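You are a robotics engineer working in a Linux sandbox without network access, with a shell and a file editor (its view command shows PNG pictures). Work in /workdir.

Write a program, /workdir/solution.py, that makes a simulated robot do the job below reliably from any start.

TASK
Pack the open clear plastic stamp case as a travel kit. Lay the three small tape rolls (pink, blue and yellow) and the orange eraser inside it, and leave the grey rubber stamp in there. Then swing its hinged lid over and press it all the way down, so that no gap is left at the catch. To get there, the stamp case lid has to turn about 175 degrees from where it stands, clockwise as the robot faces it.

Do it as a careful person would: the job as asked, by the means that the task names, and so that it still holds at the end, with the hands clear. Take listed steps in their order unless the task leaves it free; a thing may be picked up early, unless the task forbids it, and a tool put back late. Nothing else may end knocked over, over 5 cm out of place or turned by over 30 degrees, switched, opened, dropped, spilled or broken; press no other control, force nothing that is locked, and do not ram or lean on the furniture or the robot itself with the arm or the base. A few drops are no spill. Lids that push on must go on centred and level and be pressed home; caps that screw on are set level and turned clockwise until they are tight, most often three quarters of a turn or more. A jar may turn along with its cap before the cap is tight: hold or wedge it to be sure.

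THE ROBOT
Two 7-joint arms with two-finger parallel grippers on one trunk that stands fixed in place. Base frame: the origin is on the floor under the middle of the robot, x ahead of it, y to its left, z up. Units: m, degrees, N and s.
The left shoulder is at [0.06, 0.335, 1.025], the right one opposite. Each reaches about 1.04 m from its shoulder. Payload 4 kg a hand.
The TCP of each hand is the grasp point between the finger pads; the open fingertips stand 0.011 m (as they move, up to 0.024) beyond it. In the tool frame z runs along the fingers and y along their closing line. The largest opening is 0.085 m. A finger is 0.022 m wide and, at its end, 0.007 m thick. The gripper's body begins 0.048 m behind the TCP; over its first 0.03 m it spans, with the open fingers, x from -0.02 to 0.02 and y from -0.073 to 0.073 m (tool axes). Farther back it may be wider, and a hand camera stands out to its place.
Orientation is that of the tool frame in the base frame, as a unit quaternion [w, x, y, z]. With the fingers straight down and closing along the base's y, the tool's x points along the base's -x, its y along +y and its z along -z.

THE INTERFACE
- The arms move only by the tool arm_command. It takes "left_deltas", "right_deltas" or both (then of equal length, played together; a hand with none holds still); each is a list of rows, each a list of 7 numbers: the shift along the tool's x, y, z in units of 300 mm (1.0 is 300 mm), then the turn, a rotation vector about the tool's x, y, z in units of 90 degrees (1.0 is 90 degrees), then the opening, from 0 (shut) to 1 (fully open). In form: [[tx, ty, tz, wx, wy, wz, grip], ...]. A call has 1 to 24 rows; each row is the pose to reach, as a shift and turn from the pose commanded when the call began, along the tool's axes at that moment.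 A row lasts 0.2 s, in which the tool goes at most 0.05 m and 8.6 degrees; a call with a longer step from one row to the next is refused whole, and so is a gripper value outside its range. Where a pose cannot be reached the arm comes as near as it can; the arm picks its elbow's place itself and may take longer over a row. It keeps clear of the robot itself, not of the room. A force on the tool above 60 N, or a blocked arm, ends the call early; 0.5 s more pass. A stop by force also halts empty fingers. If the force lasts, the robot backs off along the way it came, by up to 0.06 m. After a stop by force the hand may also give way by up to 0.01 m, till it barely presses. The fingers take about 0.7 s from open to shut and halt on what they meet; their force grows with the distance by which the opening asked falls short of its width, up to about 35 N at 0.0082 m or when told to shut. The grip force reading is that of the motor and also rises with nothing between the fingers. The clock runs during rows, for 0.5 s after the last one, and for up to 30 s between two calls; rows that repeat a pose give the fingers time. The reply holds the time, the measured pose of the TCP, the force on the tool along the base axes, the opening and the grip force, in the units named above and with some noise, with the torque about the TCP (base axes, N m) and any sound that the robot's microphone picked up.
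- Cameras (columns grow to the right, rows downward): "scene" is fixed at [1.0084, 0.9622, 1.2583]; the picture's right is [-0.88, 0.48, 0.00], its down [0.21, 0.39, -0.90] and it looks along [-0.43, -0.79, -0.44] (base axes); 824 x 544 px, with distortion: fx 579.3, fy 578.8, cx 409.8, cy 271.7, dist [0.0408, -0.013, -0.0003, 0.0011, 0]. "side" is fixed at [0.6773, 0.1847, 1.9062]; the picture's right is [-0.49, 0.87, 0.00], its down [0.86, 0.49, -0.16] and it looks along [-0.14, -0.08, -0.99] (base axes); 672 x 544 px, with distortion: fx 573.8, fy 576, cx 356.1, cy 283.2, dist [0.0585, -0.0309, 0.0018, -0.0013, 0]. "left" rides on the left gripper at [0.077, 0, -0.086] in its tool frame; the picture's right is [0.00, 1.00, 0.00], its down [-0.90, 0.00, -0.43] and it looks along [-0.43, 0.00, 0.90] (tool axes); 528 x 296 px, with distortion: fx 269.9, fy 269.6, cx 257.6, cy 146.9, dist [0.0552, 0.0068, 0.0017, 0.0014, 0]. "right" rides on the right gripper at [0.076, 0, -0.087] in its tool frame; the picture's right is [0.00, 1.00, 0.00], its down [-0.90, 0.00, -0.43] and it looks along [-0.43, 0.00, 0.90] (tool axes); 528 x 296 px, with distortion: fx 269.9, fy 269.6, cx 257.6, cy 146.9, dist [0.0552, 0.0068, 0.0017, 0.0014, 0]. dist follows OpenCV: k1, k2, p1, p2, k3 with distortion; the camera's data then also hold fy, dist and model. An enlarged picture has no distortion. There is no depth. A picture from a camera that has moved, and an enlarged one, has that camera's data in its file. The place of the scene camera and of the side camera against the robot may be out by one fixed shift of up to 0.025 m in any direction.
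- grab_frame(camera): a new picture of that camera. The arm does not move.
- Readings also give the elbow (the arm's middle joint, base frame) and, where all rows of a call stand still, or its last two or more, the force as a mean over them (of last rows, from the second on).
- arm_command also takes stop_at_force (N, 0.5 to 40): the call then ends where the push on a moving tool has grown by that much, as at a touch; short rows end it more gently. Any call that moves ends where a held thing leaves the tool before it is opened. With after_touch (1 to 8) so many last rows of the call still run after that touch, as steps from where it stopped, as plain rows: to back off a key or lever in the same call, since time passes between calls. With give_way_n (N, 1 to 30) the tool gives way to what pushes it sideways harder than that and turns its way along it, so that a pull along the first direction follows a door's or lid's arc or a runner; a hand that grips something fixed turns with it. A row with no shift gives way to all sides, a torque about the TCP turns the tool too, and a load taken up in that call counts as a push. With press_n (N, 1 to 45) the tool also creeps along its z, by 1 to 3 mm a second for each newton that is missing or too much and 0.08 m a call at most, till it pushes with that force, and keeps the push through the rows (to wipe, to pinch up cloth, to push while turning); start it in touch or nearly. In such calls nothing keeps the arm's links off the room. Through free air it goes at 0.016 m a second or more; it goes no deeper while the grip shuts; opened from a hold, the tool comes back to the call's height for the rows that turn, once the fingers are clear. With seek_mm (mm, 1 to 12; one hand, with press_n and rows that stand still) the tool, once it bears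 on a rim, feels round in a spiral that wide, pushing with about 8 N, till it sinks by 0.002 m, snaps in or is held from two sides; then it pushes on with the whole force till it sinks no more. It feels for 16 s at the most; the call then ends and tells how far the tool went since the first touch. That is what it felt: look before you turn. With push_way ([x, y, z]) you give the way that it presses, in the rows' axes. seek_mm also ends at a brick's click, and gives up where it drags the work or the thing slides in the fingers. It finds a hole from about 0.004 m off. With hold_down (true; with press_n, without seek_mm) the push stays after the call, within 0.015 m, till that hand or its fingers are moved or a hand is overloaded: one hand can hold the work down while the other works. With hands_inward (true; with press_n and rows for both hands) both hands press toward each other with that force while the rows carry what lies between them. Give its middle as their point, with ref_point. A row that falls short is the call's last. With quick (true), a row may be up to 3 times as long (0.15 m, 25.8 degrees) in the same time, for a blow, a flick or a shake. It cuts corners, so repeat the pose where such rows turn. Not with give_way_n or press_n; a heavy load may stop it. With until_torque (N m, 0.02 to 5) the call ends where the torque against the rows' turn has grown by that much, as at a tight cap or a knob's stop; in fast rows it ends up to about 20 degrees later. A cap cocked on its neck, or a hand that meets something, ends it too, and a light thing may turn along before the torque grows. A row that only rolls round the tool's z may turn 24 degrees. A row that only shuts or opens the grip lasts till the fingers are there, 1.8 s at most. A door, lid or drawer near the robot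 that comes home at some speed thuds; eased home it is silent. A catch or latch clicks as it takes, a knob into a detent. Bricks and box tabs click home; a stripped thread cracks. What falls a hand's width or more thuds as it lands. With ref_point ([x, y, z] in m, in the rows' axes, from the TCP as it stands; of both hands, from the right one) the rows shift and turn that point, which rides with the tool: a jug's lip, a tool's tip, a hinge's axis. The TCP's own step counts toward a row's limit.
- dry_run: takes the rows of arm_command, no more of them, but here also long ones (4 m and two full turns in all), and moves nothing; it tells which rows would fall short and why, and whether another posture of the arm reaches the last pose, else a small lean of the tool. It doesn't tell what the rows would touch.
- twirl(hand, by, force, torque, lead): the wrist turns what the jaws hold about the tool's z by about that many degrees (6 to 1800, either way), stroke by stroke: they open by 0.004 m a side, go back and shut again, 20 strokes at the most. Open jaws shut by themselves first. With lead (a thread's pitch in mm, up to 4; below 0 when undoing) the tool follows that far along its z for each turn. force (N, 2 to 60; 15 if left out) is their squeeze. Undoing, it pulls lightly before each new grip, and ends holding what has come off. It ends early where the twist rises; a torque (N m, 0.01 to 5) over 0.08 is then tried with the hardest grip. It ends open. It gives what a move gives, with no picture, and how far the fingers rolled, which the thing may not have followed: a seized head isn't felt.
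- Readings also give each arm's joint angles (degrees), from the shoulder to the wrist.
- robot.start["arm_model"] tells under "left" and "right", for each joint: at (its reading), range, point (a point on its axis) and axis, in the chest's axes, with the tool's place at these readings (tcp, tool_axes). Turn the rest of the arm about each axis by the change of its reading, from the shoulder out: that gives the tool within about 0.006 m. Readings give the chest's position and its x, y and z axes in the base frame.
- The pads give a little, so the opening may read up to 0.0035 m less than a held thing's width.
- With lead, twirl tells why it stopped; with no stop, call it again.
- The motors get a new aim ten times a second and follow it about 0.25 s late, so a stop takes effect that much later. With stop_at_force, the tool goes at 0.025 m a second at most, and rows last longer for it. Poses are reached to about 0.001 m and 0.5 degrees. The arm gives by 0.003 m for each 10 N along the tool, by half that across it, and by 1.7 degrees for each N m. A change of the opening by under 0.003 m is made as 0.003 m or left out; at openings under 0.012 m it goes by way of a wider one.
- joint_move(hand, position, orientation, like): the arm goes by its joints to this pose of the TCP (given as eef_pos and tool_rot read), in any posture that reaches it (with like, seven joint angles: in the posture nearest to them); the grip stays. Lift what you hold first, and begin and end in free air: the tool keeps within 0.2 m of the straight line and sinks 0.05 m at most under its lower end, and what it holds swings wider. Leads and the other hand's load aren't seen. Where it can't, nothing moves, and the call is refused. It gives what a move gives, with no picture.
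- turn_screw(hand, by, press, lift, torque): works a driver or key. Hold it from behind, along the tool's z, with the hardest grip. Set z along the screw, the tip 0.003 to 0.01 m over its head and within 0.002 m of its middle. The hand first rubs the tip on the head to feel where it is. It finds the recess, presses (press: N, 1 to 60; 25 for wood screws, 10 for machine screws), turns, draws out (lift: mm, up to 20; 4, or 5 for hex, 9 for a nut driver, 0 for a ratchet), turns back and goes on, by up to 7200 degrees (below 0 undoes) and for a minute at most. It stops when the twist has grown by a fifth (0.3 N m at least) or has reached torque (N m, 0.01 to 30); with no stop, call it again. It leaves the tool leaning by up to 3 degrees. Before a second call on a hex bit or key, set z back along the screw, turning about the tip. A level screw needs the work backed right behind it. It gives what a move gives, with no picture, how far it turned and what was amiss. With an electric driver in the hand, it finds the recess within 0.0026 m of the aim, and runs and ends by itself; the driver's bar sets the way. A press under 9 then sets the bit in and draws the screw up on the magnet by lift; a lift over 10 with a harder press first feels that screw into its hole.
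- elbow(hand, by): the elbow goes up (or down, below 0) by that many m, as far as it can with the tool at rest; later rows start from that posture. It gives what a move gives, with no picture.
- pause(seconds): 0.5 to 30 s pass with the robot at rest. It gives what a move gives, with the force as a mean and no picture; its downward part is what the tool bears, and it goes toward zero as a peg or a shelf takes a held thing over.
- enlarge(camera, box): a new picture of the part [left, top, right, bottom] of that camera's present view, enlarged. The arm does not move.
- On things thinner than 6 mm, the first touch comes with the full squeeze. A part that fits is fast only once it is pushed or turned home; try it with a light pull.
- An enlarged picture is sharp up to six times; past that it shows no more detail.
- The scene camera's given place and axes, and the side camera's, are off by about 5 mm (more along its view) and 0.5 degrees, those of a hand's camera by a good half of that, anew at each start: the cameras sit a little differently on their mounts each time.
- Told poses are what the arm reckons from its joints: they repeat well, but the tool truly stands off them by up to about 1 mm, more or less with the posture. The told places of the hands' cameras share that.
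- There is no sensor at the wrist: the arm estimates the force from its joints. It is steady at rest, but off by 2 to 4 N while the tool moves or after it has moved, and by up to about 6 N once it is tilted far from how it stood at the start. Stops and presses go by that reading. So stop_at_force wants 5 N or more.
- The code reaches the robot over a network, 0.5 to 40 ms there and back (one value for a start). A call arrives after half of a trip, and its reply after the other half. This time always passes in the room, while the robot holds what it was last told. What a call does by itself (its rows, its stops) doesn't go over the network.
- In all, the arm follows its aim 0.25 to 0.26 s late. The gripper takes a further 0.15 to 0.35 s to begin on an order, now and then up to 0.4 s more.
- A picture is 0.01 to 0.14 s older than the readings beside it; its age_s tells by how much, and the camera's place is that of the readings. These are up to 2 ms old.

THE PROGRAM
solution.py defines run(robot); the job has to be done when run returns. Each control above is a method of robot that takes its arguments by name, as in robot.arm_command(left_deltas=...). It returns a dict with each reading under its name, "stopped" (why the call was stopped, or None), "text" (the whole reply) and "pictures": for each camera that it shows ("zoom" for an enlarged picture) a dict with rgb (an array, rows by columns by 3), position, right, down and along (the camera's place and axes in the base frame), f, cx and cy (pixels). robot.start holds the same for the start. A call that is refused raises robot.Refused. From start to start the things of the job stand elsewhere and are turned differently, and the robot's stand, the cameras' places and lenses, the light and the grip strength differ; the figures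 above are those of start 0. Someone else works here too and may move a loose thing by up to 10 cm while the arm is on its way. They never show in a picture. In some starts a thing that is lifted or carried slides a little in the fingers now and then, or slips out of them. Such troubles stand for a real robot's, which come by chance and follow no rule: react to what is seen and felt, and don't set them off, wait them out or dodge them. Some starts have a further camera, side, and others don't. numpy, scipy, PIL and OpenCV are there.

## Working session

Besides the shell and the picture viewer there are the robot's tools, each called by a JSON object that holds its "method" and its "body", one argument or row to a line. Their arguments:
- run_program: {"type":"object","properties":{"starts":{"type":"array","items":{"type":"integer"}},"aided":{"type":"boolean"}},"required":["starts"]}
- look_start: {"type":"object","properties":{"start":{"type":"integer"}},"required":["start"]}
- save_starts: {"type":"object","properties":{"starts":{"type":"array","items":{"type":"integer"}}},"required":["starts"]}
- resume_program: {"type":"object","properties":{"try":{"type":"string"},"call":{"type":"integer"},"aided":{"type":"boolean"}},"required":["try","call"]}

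Start 0 reads:
time_s: 0.0
left_eef_pos: [0.3754, 0.2654, 1.1667]
left_tool_rot: [0.0, 0.0, 1.0, 0.0]
left_force: [0.0, 0.0, 0.0]
left_moment: [0.0, 0.0, 0.0]
left_finger_gap: 0.0851
left_finger_force: 0.0
left_joint angles: [1.9, 1.5, -9.7, 82.9, 0.3, 95.6, 168.3]
left_elbow: [0.0699, 0.3349, 1.445]
right_eef_pos: [0.4519, -0.0842, 1.1215]
right_tool_rot: [0.0, 0.0, 1.0, 0.0]
right_force: [0.0, 0.0, 0.0]
right_moment: [0.0, 0.0, 0.0]
right_finger_gap: 0.0851
right_finger_force: 0.0
right_joint angles: [21.4, 21.7, -17.1, 66.6, 6.2, 92.5, 142.9]
right_elbow: [0.205, -0.2788, 1.4163]
chest position: [-0.0, -0.0001, 1.0249]
chest axes: [[1.0, 0.0, 0.0], [0.0, 1.0, 0.0], [0.0, 0.0, 1.0]]
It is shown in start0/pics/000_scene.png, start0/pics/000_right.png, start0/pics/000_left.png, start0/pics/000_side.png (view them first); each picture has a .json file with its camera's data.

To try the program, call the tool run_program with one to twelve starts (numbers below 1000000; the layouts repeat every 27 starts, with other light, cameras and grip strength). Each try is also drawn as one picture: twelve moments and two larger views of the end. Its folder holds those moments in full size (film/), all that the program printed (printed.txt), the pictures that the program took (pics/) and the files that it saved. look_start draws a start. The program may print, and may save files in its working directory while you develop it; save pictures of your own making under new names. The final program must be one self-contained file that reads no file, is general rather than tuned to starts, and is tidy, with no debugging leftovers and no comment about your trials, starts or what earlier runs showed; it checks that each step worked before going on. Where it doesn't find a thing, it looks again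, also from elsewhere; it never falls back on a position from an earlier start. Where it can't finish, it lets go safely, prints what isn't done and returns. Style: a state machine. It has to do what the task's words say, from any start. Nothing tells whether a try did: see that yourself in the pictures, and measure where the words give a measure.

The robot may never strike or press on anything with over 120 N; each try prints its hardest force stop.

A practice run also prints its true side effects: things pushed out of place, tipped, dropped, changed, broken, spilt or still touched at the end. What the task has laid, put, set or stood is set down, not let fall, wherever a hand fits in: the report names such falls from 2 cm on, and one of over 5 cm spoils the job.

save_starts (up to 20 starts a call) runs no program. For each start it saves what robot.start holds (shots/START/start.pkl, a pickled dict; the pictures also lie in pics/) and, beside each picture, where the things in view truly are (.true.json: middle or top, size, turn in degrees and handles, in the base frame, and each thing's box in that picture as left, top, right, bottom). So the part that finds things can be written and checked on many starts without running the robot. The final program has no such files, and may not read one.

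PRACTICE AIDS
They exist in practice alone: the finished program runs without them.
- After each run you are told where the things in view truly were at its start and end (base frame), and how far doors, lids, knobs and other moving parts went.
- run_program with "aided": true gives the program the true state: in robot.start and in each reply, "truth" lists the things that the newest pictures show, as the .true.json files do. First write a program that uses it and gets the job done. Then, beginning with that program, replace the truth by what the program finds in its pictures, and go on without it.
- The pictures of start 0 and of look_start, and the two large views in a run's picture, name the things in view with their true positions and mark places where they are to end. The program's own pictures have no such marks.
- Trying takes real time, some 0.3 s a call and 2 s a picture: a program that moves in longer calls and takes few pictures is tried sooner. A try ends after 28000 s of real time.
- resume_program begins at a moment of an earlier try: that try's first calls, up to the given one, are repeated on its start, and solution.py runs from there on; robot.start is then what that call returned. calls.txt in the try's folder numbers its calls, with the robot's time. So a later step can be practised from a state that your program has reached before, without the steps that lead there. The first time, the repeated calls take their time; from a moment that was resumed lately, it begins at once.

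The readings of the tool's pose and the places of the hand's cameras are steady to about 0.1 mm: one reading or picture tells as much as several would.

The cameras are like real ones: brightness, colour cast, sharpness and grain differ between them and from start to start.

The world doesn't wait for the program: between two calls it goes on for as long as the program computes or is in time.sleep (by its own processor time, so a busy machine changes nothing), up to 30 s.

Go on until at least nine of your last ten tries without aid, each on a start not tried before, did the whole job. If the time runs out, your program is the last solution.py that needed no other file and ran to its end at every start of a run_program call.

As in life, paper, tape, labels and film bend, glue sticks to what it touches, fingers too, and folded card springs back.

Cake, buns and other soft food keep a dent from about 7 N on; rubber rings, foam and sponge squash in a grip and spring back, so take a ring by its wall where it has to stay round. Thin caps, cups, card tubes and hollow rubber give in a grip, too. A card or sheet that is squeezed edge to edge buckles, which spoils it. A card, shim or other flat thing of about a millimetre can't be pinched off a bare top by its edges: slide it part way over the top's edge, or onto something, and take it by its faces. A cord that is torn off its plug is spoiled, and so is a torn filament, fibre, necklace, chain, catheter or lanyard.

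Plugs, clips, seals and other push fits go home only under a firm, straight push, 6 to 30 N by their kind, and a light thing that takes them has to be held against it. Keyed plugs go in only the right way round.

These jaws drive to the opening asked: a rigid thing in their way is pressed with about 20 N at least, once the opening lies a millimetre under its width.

```bash
cd /workdir; ls -laR . | head -50; cat start0/pics/*.json; nproc; free -g; python3 -c "import cv2, scipy, numpy; print(cv2.__version__, scipy.__version__, numpy.__version__)"; pip list 2>/dev/null
```

```text
.:
total 16
drwxr-xr-x  4 agent agent 4096 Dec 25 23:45 .
drwxr-xr-x 22 root  root  4096 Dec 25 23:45 ..
drwxr-xr-x  2 agent agent 4096 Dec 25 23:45 pics
drwxr-xr-x  3 agent agent 4096 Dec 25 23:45 start0

./pics:
total 8
drwxr-xr-x 2 agent agent 4096 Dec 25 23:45 .
drwxr-xr-x 4 agent agent 4096 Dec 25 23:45 ..

./start0:
total 12
drwxr-xr-x 3 agent agent 4096 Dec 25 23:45 .
drwxr-xr-x 4 agent agent 4096 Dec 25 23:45 ..
drwxr-xr-x 2 agent agent 4096 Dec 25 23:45 pics

./start0/pics:
total 1520
drwxr-xr-x 2 agent agent   4096 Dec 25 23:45 .
drwxr-xr-x 3 agent agent   4096 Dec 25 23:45 ..
-rw-r--r-- 1 agent agent    272 Jan  1  1970 000_left.json
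-rw-r--r-- 1 agent agent 159729 Jan  1  1970 000_left.png
-rw-r--r-- 1 agent agent    273 Jan  1  1970 000_right.json
-rw-r--r-- 1 agent agent 200179 Jan  1  1970 000_right.png
-rw-r--r-- 1 agent agent    276 Jan  1  1970 000_scene.json
-rw-r--r-- 1 agent agent 631780 Jan  1  1970 000_scene.png
-rw-r--r-- 1 agent agent    277 Jan  1  1970 000_side.json
-rw-r--r-- 1 agent agent 535855 Jan  1  1970 000_side.png
{"position": [0.2981, 0.2655, 1.2534], "right": [-0.0006, 1.0, 0.0003], "down": [0.9024, 0.0004, 0.4308], "along": [0.4308, 0.0005, -0.9024], "f": 269.9, "cx": 257.6, "cy": 146.9, "fy": 269.6, "dist": [0.0552, 0.0068, 0.0017, 0.0014, 0], "model": "radial", "age_s": 0.103}{"position": [0.3755, -0.0839, 1.2086], "right": [-0.0003, 1.0, 0.0011], "down": [0.9023, -0.0002, 0.4311], "along": [0.4311, 0.0011, -0.9023], "f": 269.9, "cx": 257.6, "cy": 146.9, "fy": 269.6, "dist": [0.0552, 0.0068, 0.0017, 0.0014, 0], "model": "radial", "age_s": 0.12}{"position": [1.0084, 0.9622, 1.2583], "right": [-0.8793, 0.4763, 0.0], "down": [0.2101, 0.3878, -0.8975], "along": [-0.4275, -0.7891, -0.4411], "f": 579.3, "cx": 409.8, "cy": 271.7, "fy": 578.8, "dist": [0.0408, -0.013, -0.0003, 0.0011, 0], "model": "radial", "age_s": 0.125}{"position": [0.6773, 0.1847, 1.9062], "right": [-0.4926, 0.8703, 0.0], "down": [0.8597, 0.4866, -0.1553], "along": [-0.1352, -0.0765, -0.9879], "f": 573.8, "cx": 356.1, "cy": 283.2, "fy": 576.0, "dist": [0.0585, -0.0309, 0.0018, -0.0013, 0], "model": "radial", "age_s": 0.099}2
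               total        used        free      shared  buff/cache   available
Mem:               3           0           3           0           0           3
Swap:              0           0           0
4.12.0 1.16.1 2.3.5
```

View /workdir/start0/pics/000_scene.png

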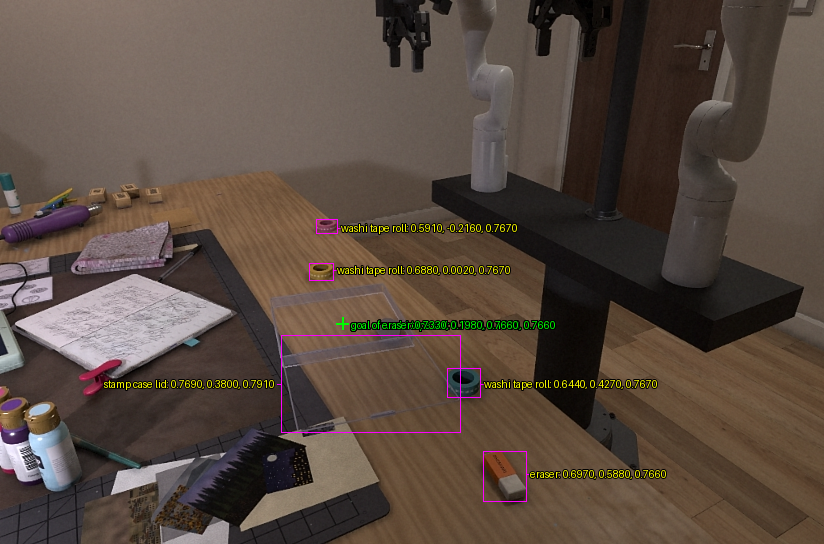

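View /workdir/start0/pics/000_right.png

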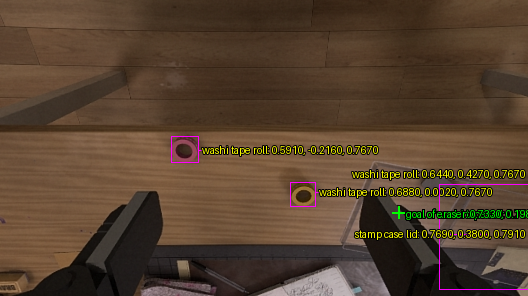

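View /workdir/start0/pics/000_left.png

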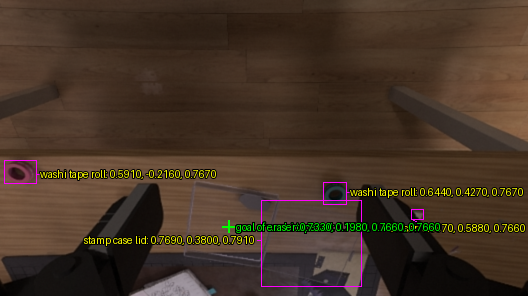

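View /workdir/start0/pics/000_side.png

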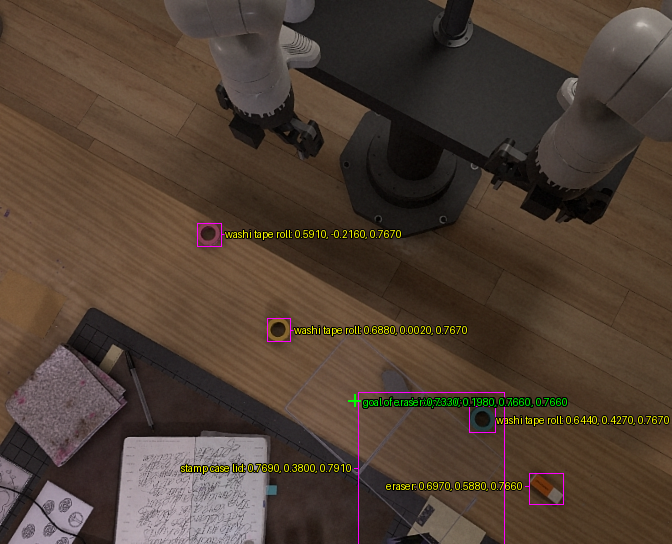

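{"method": "save_starts", "body": {
  "starts": [0,1,2,3,4,5,6,7,8,9,10,11,12,13,14,15,16,17,18,19]
}}

```text
shots/0: start.pkl, pics/000_scene.true.json, pics/000_right.true.json, pics/000_left.true.json, pics/000_side.true.json
shots/1: start.pkl, pics/000_scene.true.json, pics/000_right.true.json, pics/000_left.true.json, pics/000_side.true.json
shots/2: start.pkl, pics/000_scene.true.json, pics/000_right.true.json, pics/000_left.true.json, pics/000_side.true.json
shots/3: start.pkl, pics/000_scene.true.json, pics/000_right.true.json, pics/000_left.true.json, pics/000_side.true.json
shots/4: start.pkl, pics/000_scene.true.json, pics/000_right.true.json, pics/000_left.true.json, pics/000_side.true.json
shots/5: start.pkl, pics/000_scene.true.json, pics/000_right.true.json, pics/000_left.true.json, pics/000_side.true.json
shots/6: start.pkl, pics/000_scene.true.json, pics/000_right.true.json, pics/000_left.true.json, pics/000_side.true.json
shots/7: start.pkl, pics/000_scene.true.json, pics/000_right.true.json, pics/000_left.true.json, pics/000_side.true.json
shots/8: start.pkl, pics/000_scene.true.json, pics/000_right.true.json, pics/000_left.true.json, pics/000_side.true.json
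shots/9: start.pkl, pics/000_scene.true.json, pics/000_right.true.json, pics/000_left.true.json, pics/000_side.true.json
shots/10: start.pkl, pics/000_scene.true.json, pics/000_right.true.json, pics/000_left.true.json, pics/000_side.true.json
shots/11: start.pkl, pics/000_scene.true.json, pics/000_right.true.json, pics/000_left.true.json, pics/000_side.true.json
shots/12: start.pkl, pics/000_scene.true.json, pics/000_right.true.json, pics/000_left.true.json, pics/000_side.true.json
shots/13: start.pkl, pics/000_scene.true.json, pics/000_right.true.json, pics/000_left.true.json, pics/000_side.true.json
shots/14: start.pkl, pics/000_scene.true.json, pics/000_right.true.json, pics/000_left.true.json, pics/000_side.true.json
shots/15: start.pkl, pics/000_scene.true.json, pics/000_right.true.json, pics/000_left.true.json, pics/000_side.true.json
shots/16: start.pkl, pics/000_scene.true.json, pics/000_right.true.json, pics/000_left.true.json, pics/000_side.true.json
shots/17: start.pkl, pics/000_scene.true.json, pics/000_right.true.json, pics/000_left.true.json, pics/000_side.true.json
shots/18: start.pkl, pics/000_scene.true.json, pics/000_right.true.json, pics/000_left.true.json, pics/000_side.true.json
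shots/19: start.pkl, pics/000_scene.true.json, pics/000_right.true.json, pics/000_left.true.json, pics/000_side.true.json
```

```bash
cd /workdir; ls shots/0 shots/0/pics; cat shots/0/pics/000_scene.true.json; echo; cat shots/0/pics/000_side.true.json; echo; python3 -c "
import pickle
d=pickle.load(open('shots/0/start.pkl','rb'))
for k,v in d.items():
    if k=='pictures':
        for c,p in v.items(): print(c,{a:(b if a!='rgb' else b.shape) for a,b in p.items()})
    else: print(k,repr(v))
"
```

```text
shots/0:
pics
start.pkl

shots/0/pics:
000_left.json
000_left.png
000_left.true.json
000_right.json
000_right.png
000_right.true.json
000_scene.json
000_scene.png
000_scene.true.json
000_side.json
000_side.png
000_side.true.json
{"time_s": 0.0, "things": [{"name": "washi tape roll", "centre": [0.591, -0.216, 0.767], "size": [0.045, 0.043, 0.015], "yaw": 157.0, "tilt": 0, "foot_top_z": [0.76, 0.775], "box": [316, 219, 337, 233]}, {"name": "stamp case", "top": [0.733, 0.198, 0.766], "size": [0.179, 0.194], "yaw": -101.0}, {"name": "washi tape roll", "centre": [0.644, 0.427, 0.767], "size": [0.045, 0.043, 0.015], "yaw": -82.0, "tilt": 0, "foot_top_z": [0.76, 0.775], "box": [447, 368, 480, 397]}, {"name": "washi tape roll", "centre": [0.688, 0.002, 0.767], "size": [0.045, 0.043, 0.015], "yaw": 48.0, "tilt": 0, "foot_top_z": [0.76, 0.775], "box": [309, 263, 333, 280]}, {"name": "eraser", "centre": [0.697, 0.588, 0.766], "size": [0.062, 0.022, 0.012], "yaw": 81.0, "tilt": 0, "foot_top_z": [0.76, 0.772], "box": [483, 451, 526, 501]}, {"name": "stamp case lid", "centre": [0.769, 0.38, 0.791], "handles": [[0.788, 0.472, 0.801]], "moves": "turns", "axis": [-0.98, 0.2, -0.02], "pivot": [0.751, 0.289, 0.783], "now": 175.0, "shut_open": [0.0, 175.0], "box": [281, 335, 460, 432]}]}
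{"time_s": 0.0, "things": [{"name": "washi tape roll", "centre": [0.591, -0.216, 0.767], "size": [0.045, 0.043, 0.015], "yaw": 157.0, "tilt": 0, "foot_top_z": [0.76, 0.775], "box": [197, 223, 221, 246]}, {"name": "stamp case", "top": [0.733, 0.198, 0.766], "size": [0.179, 0.194], "yaw": -101.0}, {"name": "washi tape roll", "centre": [0.644, 0.427, 0.767], "size": [0.045, 0.043, 0.015], "yaw": -82.0, "tilt": 0, "foot_top_z": [0.76, 0.775], "box": [469, 406, 495, 432]}, {"name": "washi tape roll", "centre": [0.688, 0.002, 0.767], "size": [0.045, 0.043, 0.015], "yaw": 48.0, "tilt": 0, "foot_top_z": [0.76, 0.775], "box": [267, 318, 290, 341]}, {"name": "eraser", "centre": [0.697, 0.588, 0.766], "size": [0.062, 0.022, 0.012], "yaw": 81.0, "tilt": 0, "foot_top_z": [0.76, 0.772], "box": [529, 473, 563, 504]}, {"name": "stamp case lid", "centre": [0.769, 0.38, 0.791], "handles": [[0.788, 0.472, 0.801]], "moves": "turns", "axis": [-0.98, 0.2, -0.02], "pivot": [0.751, 0.289, 0.783], "now": 175.0, "shut_open": [0.0, 175.0], "box": [358, 392, 504, 548]}]}
stopped None
text 'time_s: 0.0\nleft_eef_pos: [0.3754, 0.2654, 1.1667]\nleft_tool_rot: [0.0, 0.0, 1.0, 0.0]\nleft_force: [0.0, 0.0, 0.0]\nleft_moment: [0.0, 0.0, 0.0]\nleft_finger_gap: 0.0851\nleft_finger_force: 0.0\nleft_joint angles: [1.9, 1.5, -9.7, 82.9, 0.3, 95.6, 168.3]\nleft_elbow: [0.0699, 0.3349, 1.445]\nright_eef_pos: [0.4519, -0.0842, 1.1215]\nright_tool_rot: [0.0, 0.0, 1.0, 0.0]\nright_force: [0.0, 0.0, 0.0]\nright_moment: [0.0, 0.0, 0.0]\nright_finger_gap: 0.0851\nright_finger_force: 0.0\nright_joint angles: [21.4, 21.7, -17.1, 66.6, 6.2, 92.5, 142.9]\nright_elbow: [0.205, -0.2788, 1.4163]\nchest position: [-0.0, -0.0001, 1.0249]\nchest axes: [[1.0, 0.0, 0.0], [0.0, 1.0, 0.0], [0.0, 0.0, 1.0]]'
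time_s 0.0
left_eef_pos [0.3754, 0.2654, 1.1667]
left_tool_rot [0.0, 0.0, 1.0, 0.0]
left_force [0.0, 0.0, 0.0]
left_moment [0.0, 0.0, 0.0]
left_finger_gap 0.0851
left_finger_force 0.0
left_joint angles [1.9, 1.5, -9.7, 82.9, 0.3, 95.6, 168.3]
left_elbow [0.0699, 0.3349, 1.445]
right_eef_pos [0.4519, -0.0842, 1.1215]
right_tool_rot [0.0, 0.0, 1.0, 0.0]
right_force [0.0, 0.0, 0.0]
right_moment [0.0, 0.0, 0.0]
right_finger_gap 0.0851
right_finger_force 0.0
right_joint angles [21.4, 21.7, -17.1, 66.6, 6.2, 92.5, 142.9]
right_elbow [0.205, -0.2788, 1.4163]
chest position [-0.0, -0.0001, 1.0249]
chest axes [[1.0, 0.0, 0.0], [0.0, 1.0, 0.0], [0.0, 0.0, 1.0]]
scene {'position': array([1.0084, 0.9622, 1.2583]), 'right': array([-0.8793,  0.4763,  0.    ]), 'down': array([ 0.2101,  0.3878, -0.8975]), 'along': array([-0.4275, -0.7891, -0.4411]), 'f': 579.3, 'cx': 409.8, 'cy': 271.7, 'fy': 578.8, 'dist': array([ 0.0408, -0.013 , -0.0003,  0.0011,  0.    ]), 'model': 'radial', 'age_s': 0.125, 'rgb': (544, 824, 3)}
right {'position': array([ 0.3755, -0.0839,  1.2086]), 'right': array([-3.0e-04,  1.0e+00,  1.1e-03]), 'down': array([ 9.023e-01, -2.000e-04,  4.311e-01]), 'along': array([ 0.4311,  0.0011, -0.9023]), 'f': 269.9, 'cx': 257.6, 'cy': 146.9, 'fy': 269.6, 'dist': array([0.0552, 0.0068, 0.0017, 0.0014, 0.    ]), 'model': 'radial', 'age_s': 0.12, 'rgb': (296, 528, 3)}
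left {'position': array([0.2981, 0.2655, 1.2534]), 'right': array([-6.e-04,  1.e+00,  3.e-04]), 'down': array([9.024e-01, 4.000e-04, 4.308e-01]), 'along': array([ 4.308e-01,  5.000e-04, -9.024e-01]), 'f': 269.9, 'cx': 257.6, 'cy': 146.9, 'fy': 269.6, 'dist': array([0.0552, 0.0068, 0.0017, 0.0014, 0.    ]), 'model': 'radial', 'age_s': 0.103, 'rgb': (296, 528, 3)}
side {'position': array([0.6773, 0.1847, 1.9062]), 'right': array([-0.4926,  0.8703,  0.    ]), 'down': array([ 0.8597,  0.4866, -0.1553]), 'along': array([-0.1352, -0.0765, -0.9879]), 'f': 573.8, 'cx': 356.1, 'cy': 283.2, 'fy': 576.0, 'dist': array([ 0.0585, -0.0309,  0.0018, -0.0013,  0.    ]), 'model': 'radial', 'age_s': 0.099, 'rgb': (544, 672, 3)}
arm_model {'left': {'at': [1.92, 1.54, -9.74, 82.9, 0.26, 95.62, 168.34], 'range': [[-175.0, 175.0], [-126.0, 126.0], [-175.0, 175.0], [2.0, 145.0], [-175.0, 175.0], [-117.0, 117.0], [-175.0, 175.0]], 'point': [[0.06, 0.33, -0.1284], [0.0602, 0.3354, 0.0], [0.066, 0.3416, 0.2103], [0.0704, 0.3351, 0.4206], [0.2723, 0.287, 0.441], [0.3755, 0.2656, 0.4513], [0.3754, 0.2655, 0.2838]], 'axis': [[0.0, 0.0, -1.0], [0.0335, 0.9994, 0.0], [0.0268, -0.0009, 0.9996], [0.2021, 0.9794, -0.0045], [0.9748, -0.2007, 0.0973], [0.2017, 0.9795, 0.0001], [-0.0005, 0.0002, -1.0]], 'slides': [False, False, False, False, False, False, False], 'tcp': [0.3753, 0.2655, 0.1418], 'tool_axes': [[-1.0, -0.0005, 0.0005], [-0.0005, 1.0, 0.0002], [-0.0005, 0.0002, -1.0]]}, 'right': {'at': [21.41, 21.7, -17.07, 66.64, 6.19, 92.5, 142.94], 'range': [[-175.0, 175.0], [-126.0, 126.0], [-175.0, 175.0], [2.0, 145.0], [-175.0, 175.0], [-117.0, 117.0], [-175.0, 175.0]], 'point': [[0.06, -0.33, -0.1284], [0.062, -0.335, 0.0], [0.1367, -0.3125, 0.1955], [0.2053, -0.2791, 0.3916], [0.3676, -0.1486, 0.4015],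 [0.4519, -0.0847, 0.4061], [0.4518, -0.0844, 0.2387]], 'axis': [[0.0, 0.0, 1.0], [-0.3651, 0.931, 0.0], [-0.3442, -0.135, -0.9291], [-0.6029, 0.7904, 0.1085], [-0.7972, -0.6021, -0.0439], [-0.6027, 0.798, 0.0008], [0.0003, -0.0008, 1.0]], 'slides': [False, False, False, False, False, False, False], 'tcp': [0.4517, -0.0843, 0.0966], 'tool_axes': [[-1.0, 0.0, 0.0003], [0.0, 1.0, 0.0008], [-0.0003, 0.0008, -1.0]]}}
```

{"method": "save_starts", "body": {
  "starts": [20,21,22,23,24,25,26,27,28,29,30,31,32,33,34,35,36,37,38,39]
}}

```text
shots/20: start.pkl, pics/000_scene.true.json, pics/000_right.true.json, pics/000_left.true.json, pics/000_side.true.json
shots/21: start.pkl, pics/000_scene.true.json, pics/000_right.true.json, pics/000_left.true.json, pics/000_side.true.json
shots/22: start.pkl, pics/000_scene.true.json, pics/000_right.true.json, pics/000_left.true.json, pics/000_side.true.json
shots/23: start.pkl, pics/000_scene.true.json, pics/000_right.true.json, pics/000_left.true.json, pics/000_side.true.json
shots/24: start.pkl, pics/000_scene.true.json, pics/000_right.true.json, pics/000_left.true.json, pics/000_side.true.json
shots/25: start.pkl, pics/000_scene.true.json, pics/000_right.true.json, pics/000_left.true.json, pics/000_side.true.json
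shots/26: start.pkl, pics/000_scene.true.json, pics/000_right.true.json, pics/000_left.true.json, pics/000_side.true.json
shots/27: start.pkl, pics/000_scene.true.json, pics/000_right.true.json, pics/000_left.true.json, pics/000_side.true.json
shots/28: start.pkl, pics/000_scene.true.json, pics/000_right.true.json, pics/000_left.true.json, pics/000_side.true.json
shots/29: start.pkl, pics/000_scene.true.json, pics/000_right.true.json, pics/000_left.true.json, pics/000_side.true.json
shots/30: start.pkl, pics/000_scene.true.json, pics/000_right.true.json, pics/000_left.true.json, pics/000_side.true.json
shots/31: start.pkl, pics/000_scene.true.json, pics/000_right.true.json, pics/000_left.true.json, pics/000_side.true.json
shots/32: start.pkl, pics/000_scene.true.json, pics/000_right.true.json, pics/000_left.true.json, pics/000_side.true.json
shots/33: start.pkl, pics/000_scene.true.json, pics/000_right.true.json, pics/000_left.true.json, pics/000_side.true.json
shots/34: start.pkl, pics/000_scene.true.json, pics/000_right.true.json, pics/000_left.true.json, pics/000_side.true.json
shots/35: start.pkl, pics/000_scene.true.json, pics/000_right.true.json, pics/000_left.true.json, pics/000_side.true.json
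shots/36: start.pkl, pics/000_scene.true.json, pics/000_right.true.json, pics/000_left.true.json, pics/000_side.true.json
shots/37: start.pkl, pics/000_scene.true.json, pics/000_right.true.json, pics/000_left.true.json, pics/000_side.true.json
shots/38: start.pkl, pics/000_scene.true.json, pics/000_right.true.json, pics/000_left.true.json, pics/000_side.true.json
shots/39: start.pkl, pics/000_scene.true.json, pics/000_right.true.json, pics/000_left.true.json, pics/000_side.true.json
```

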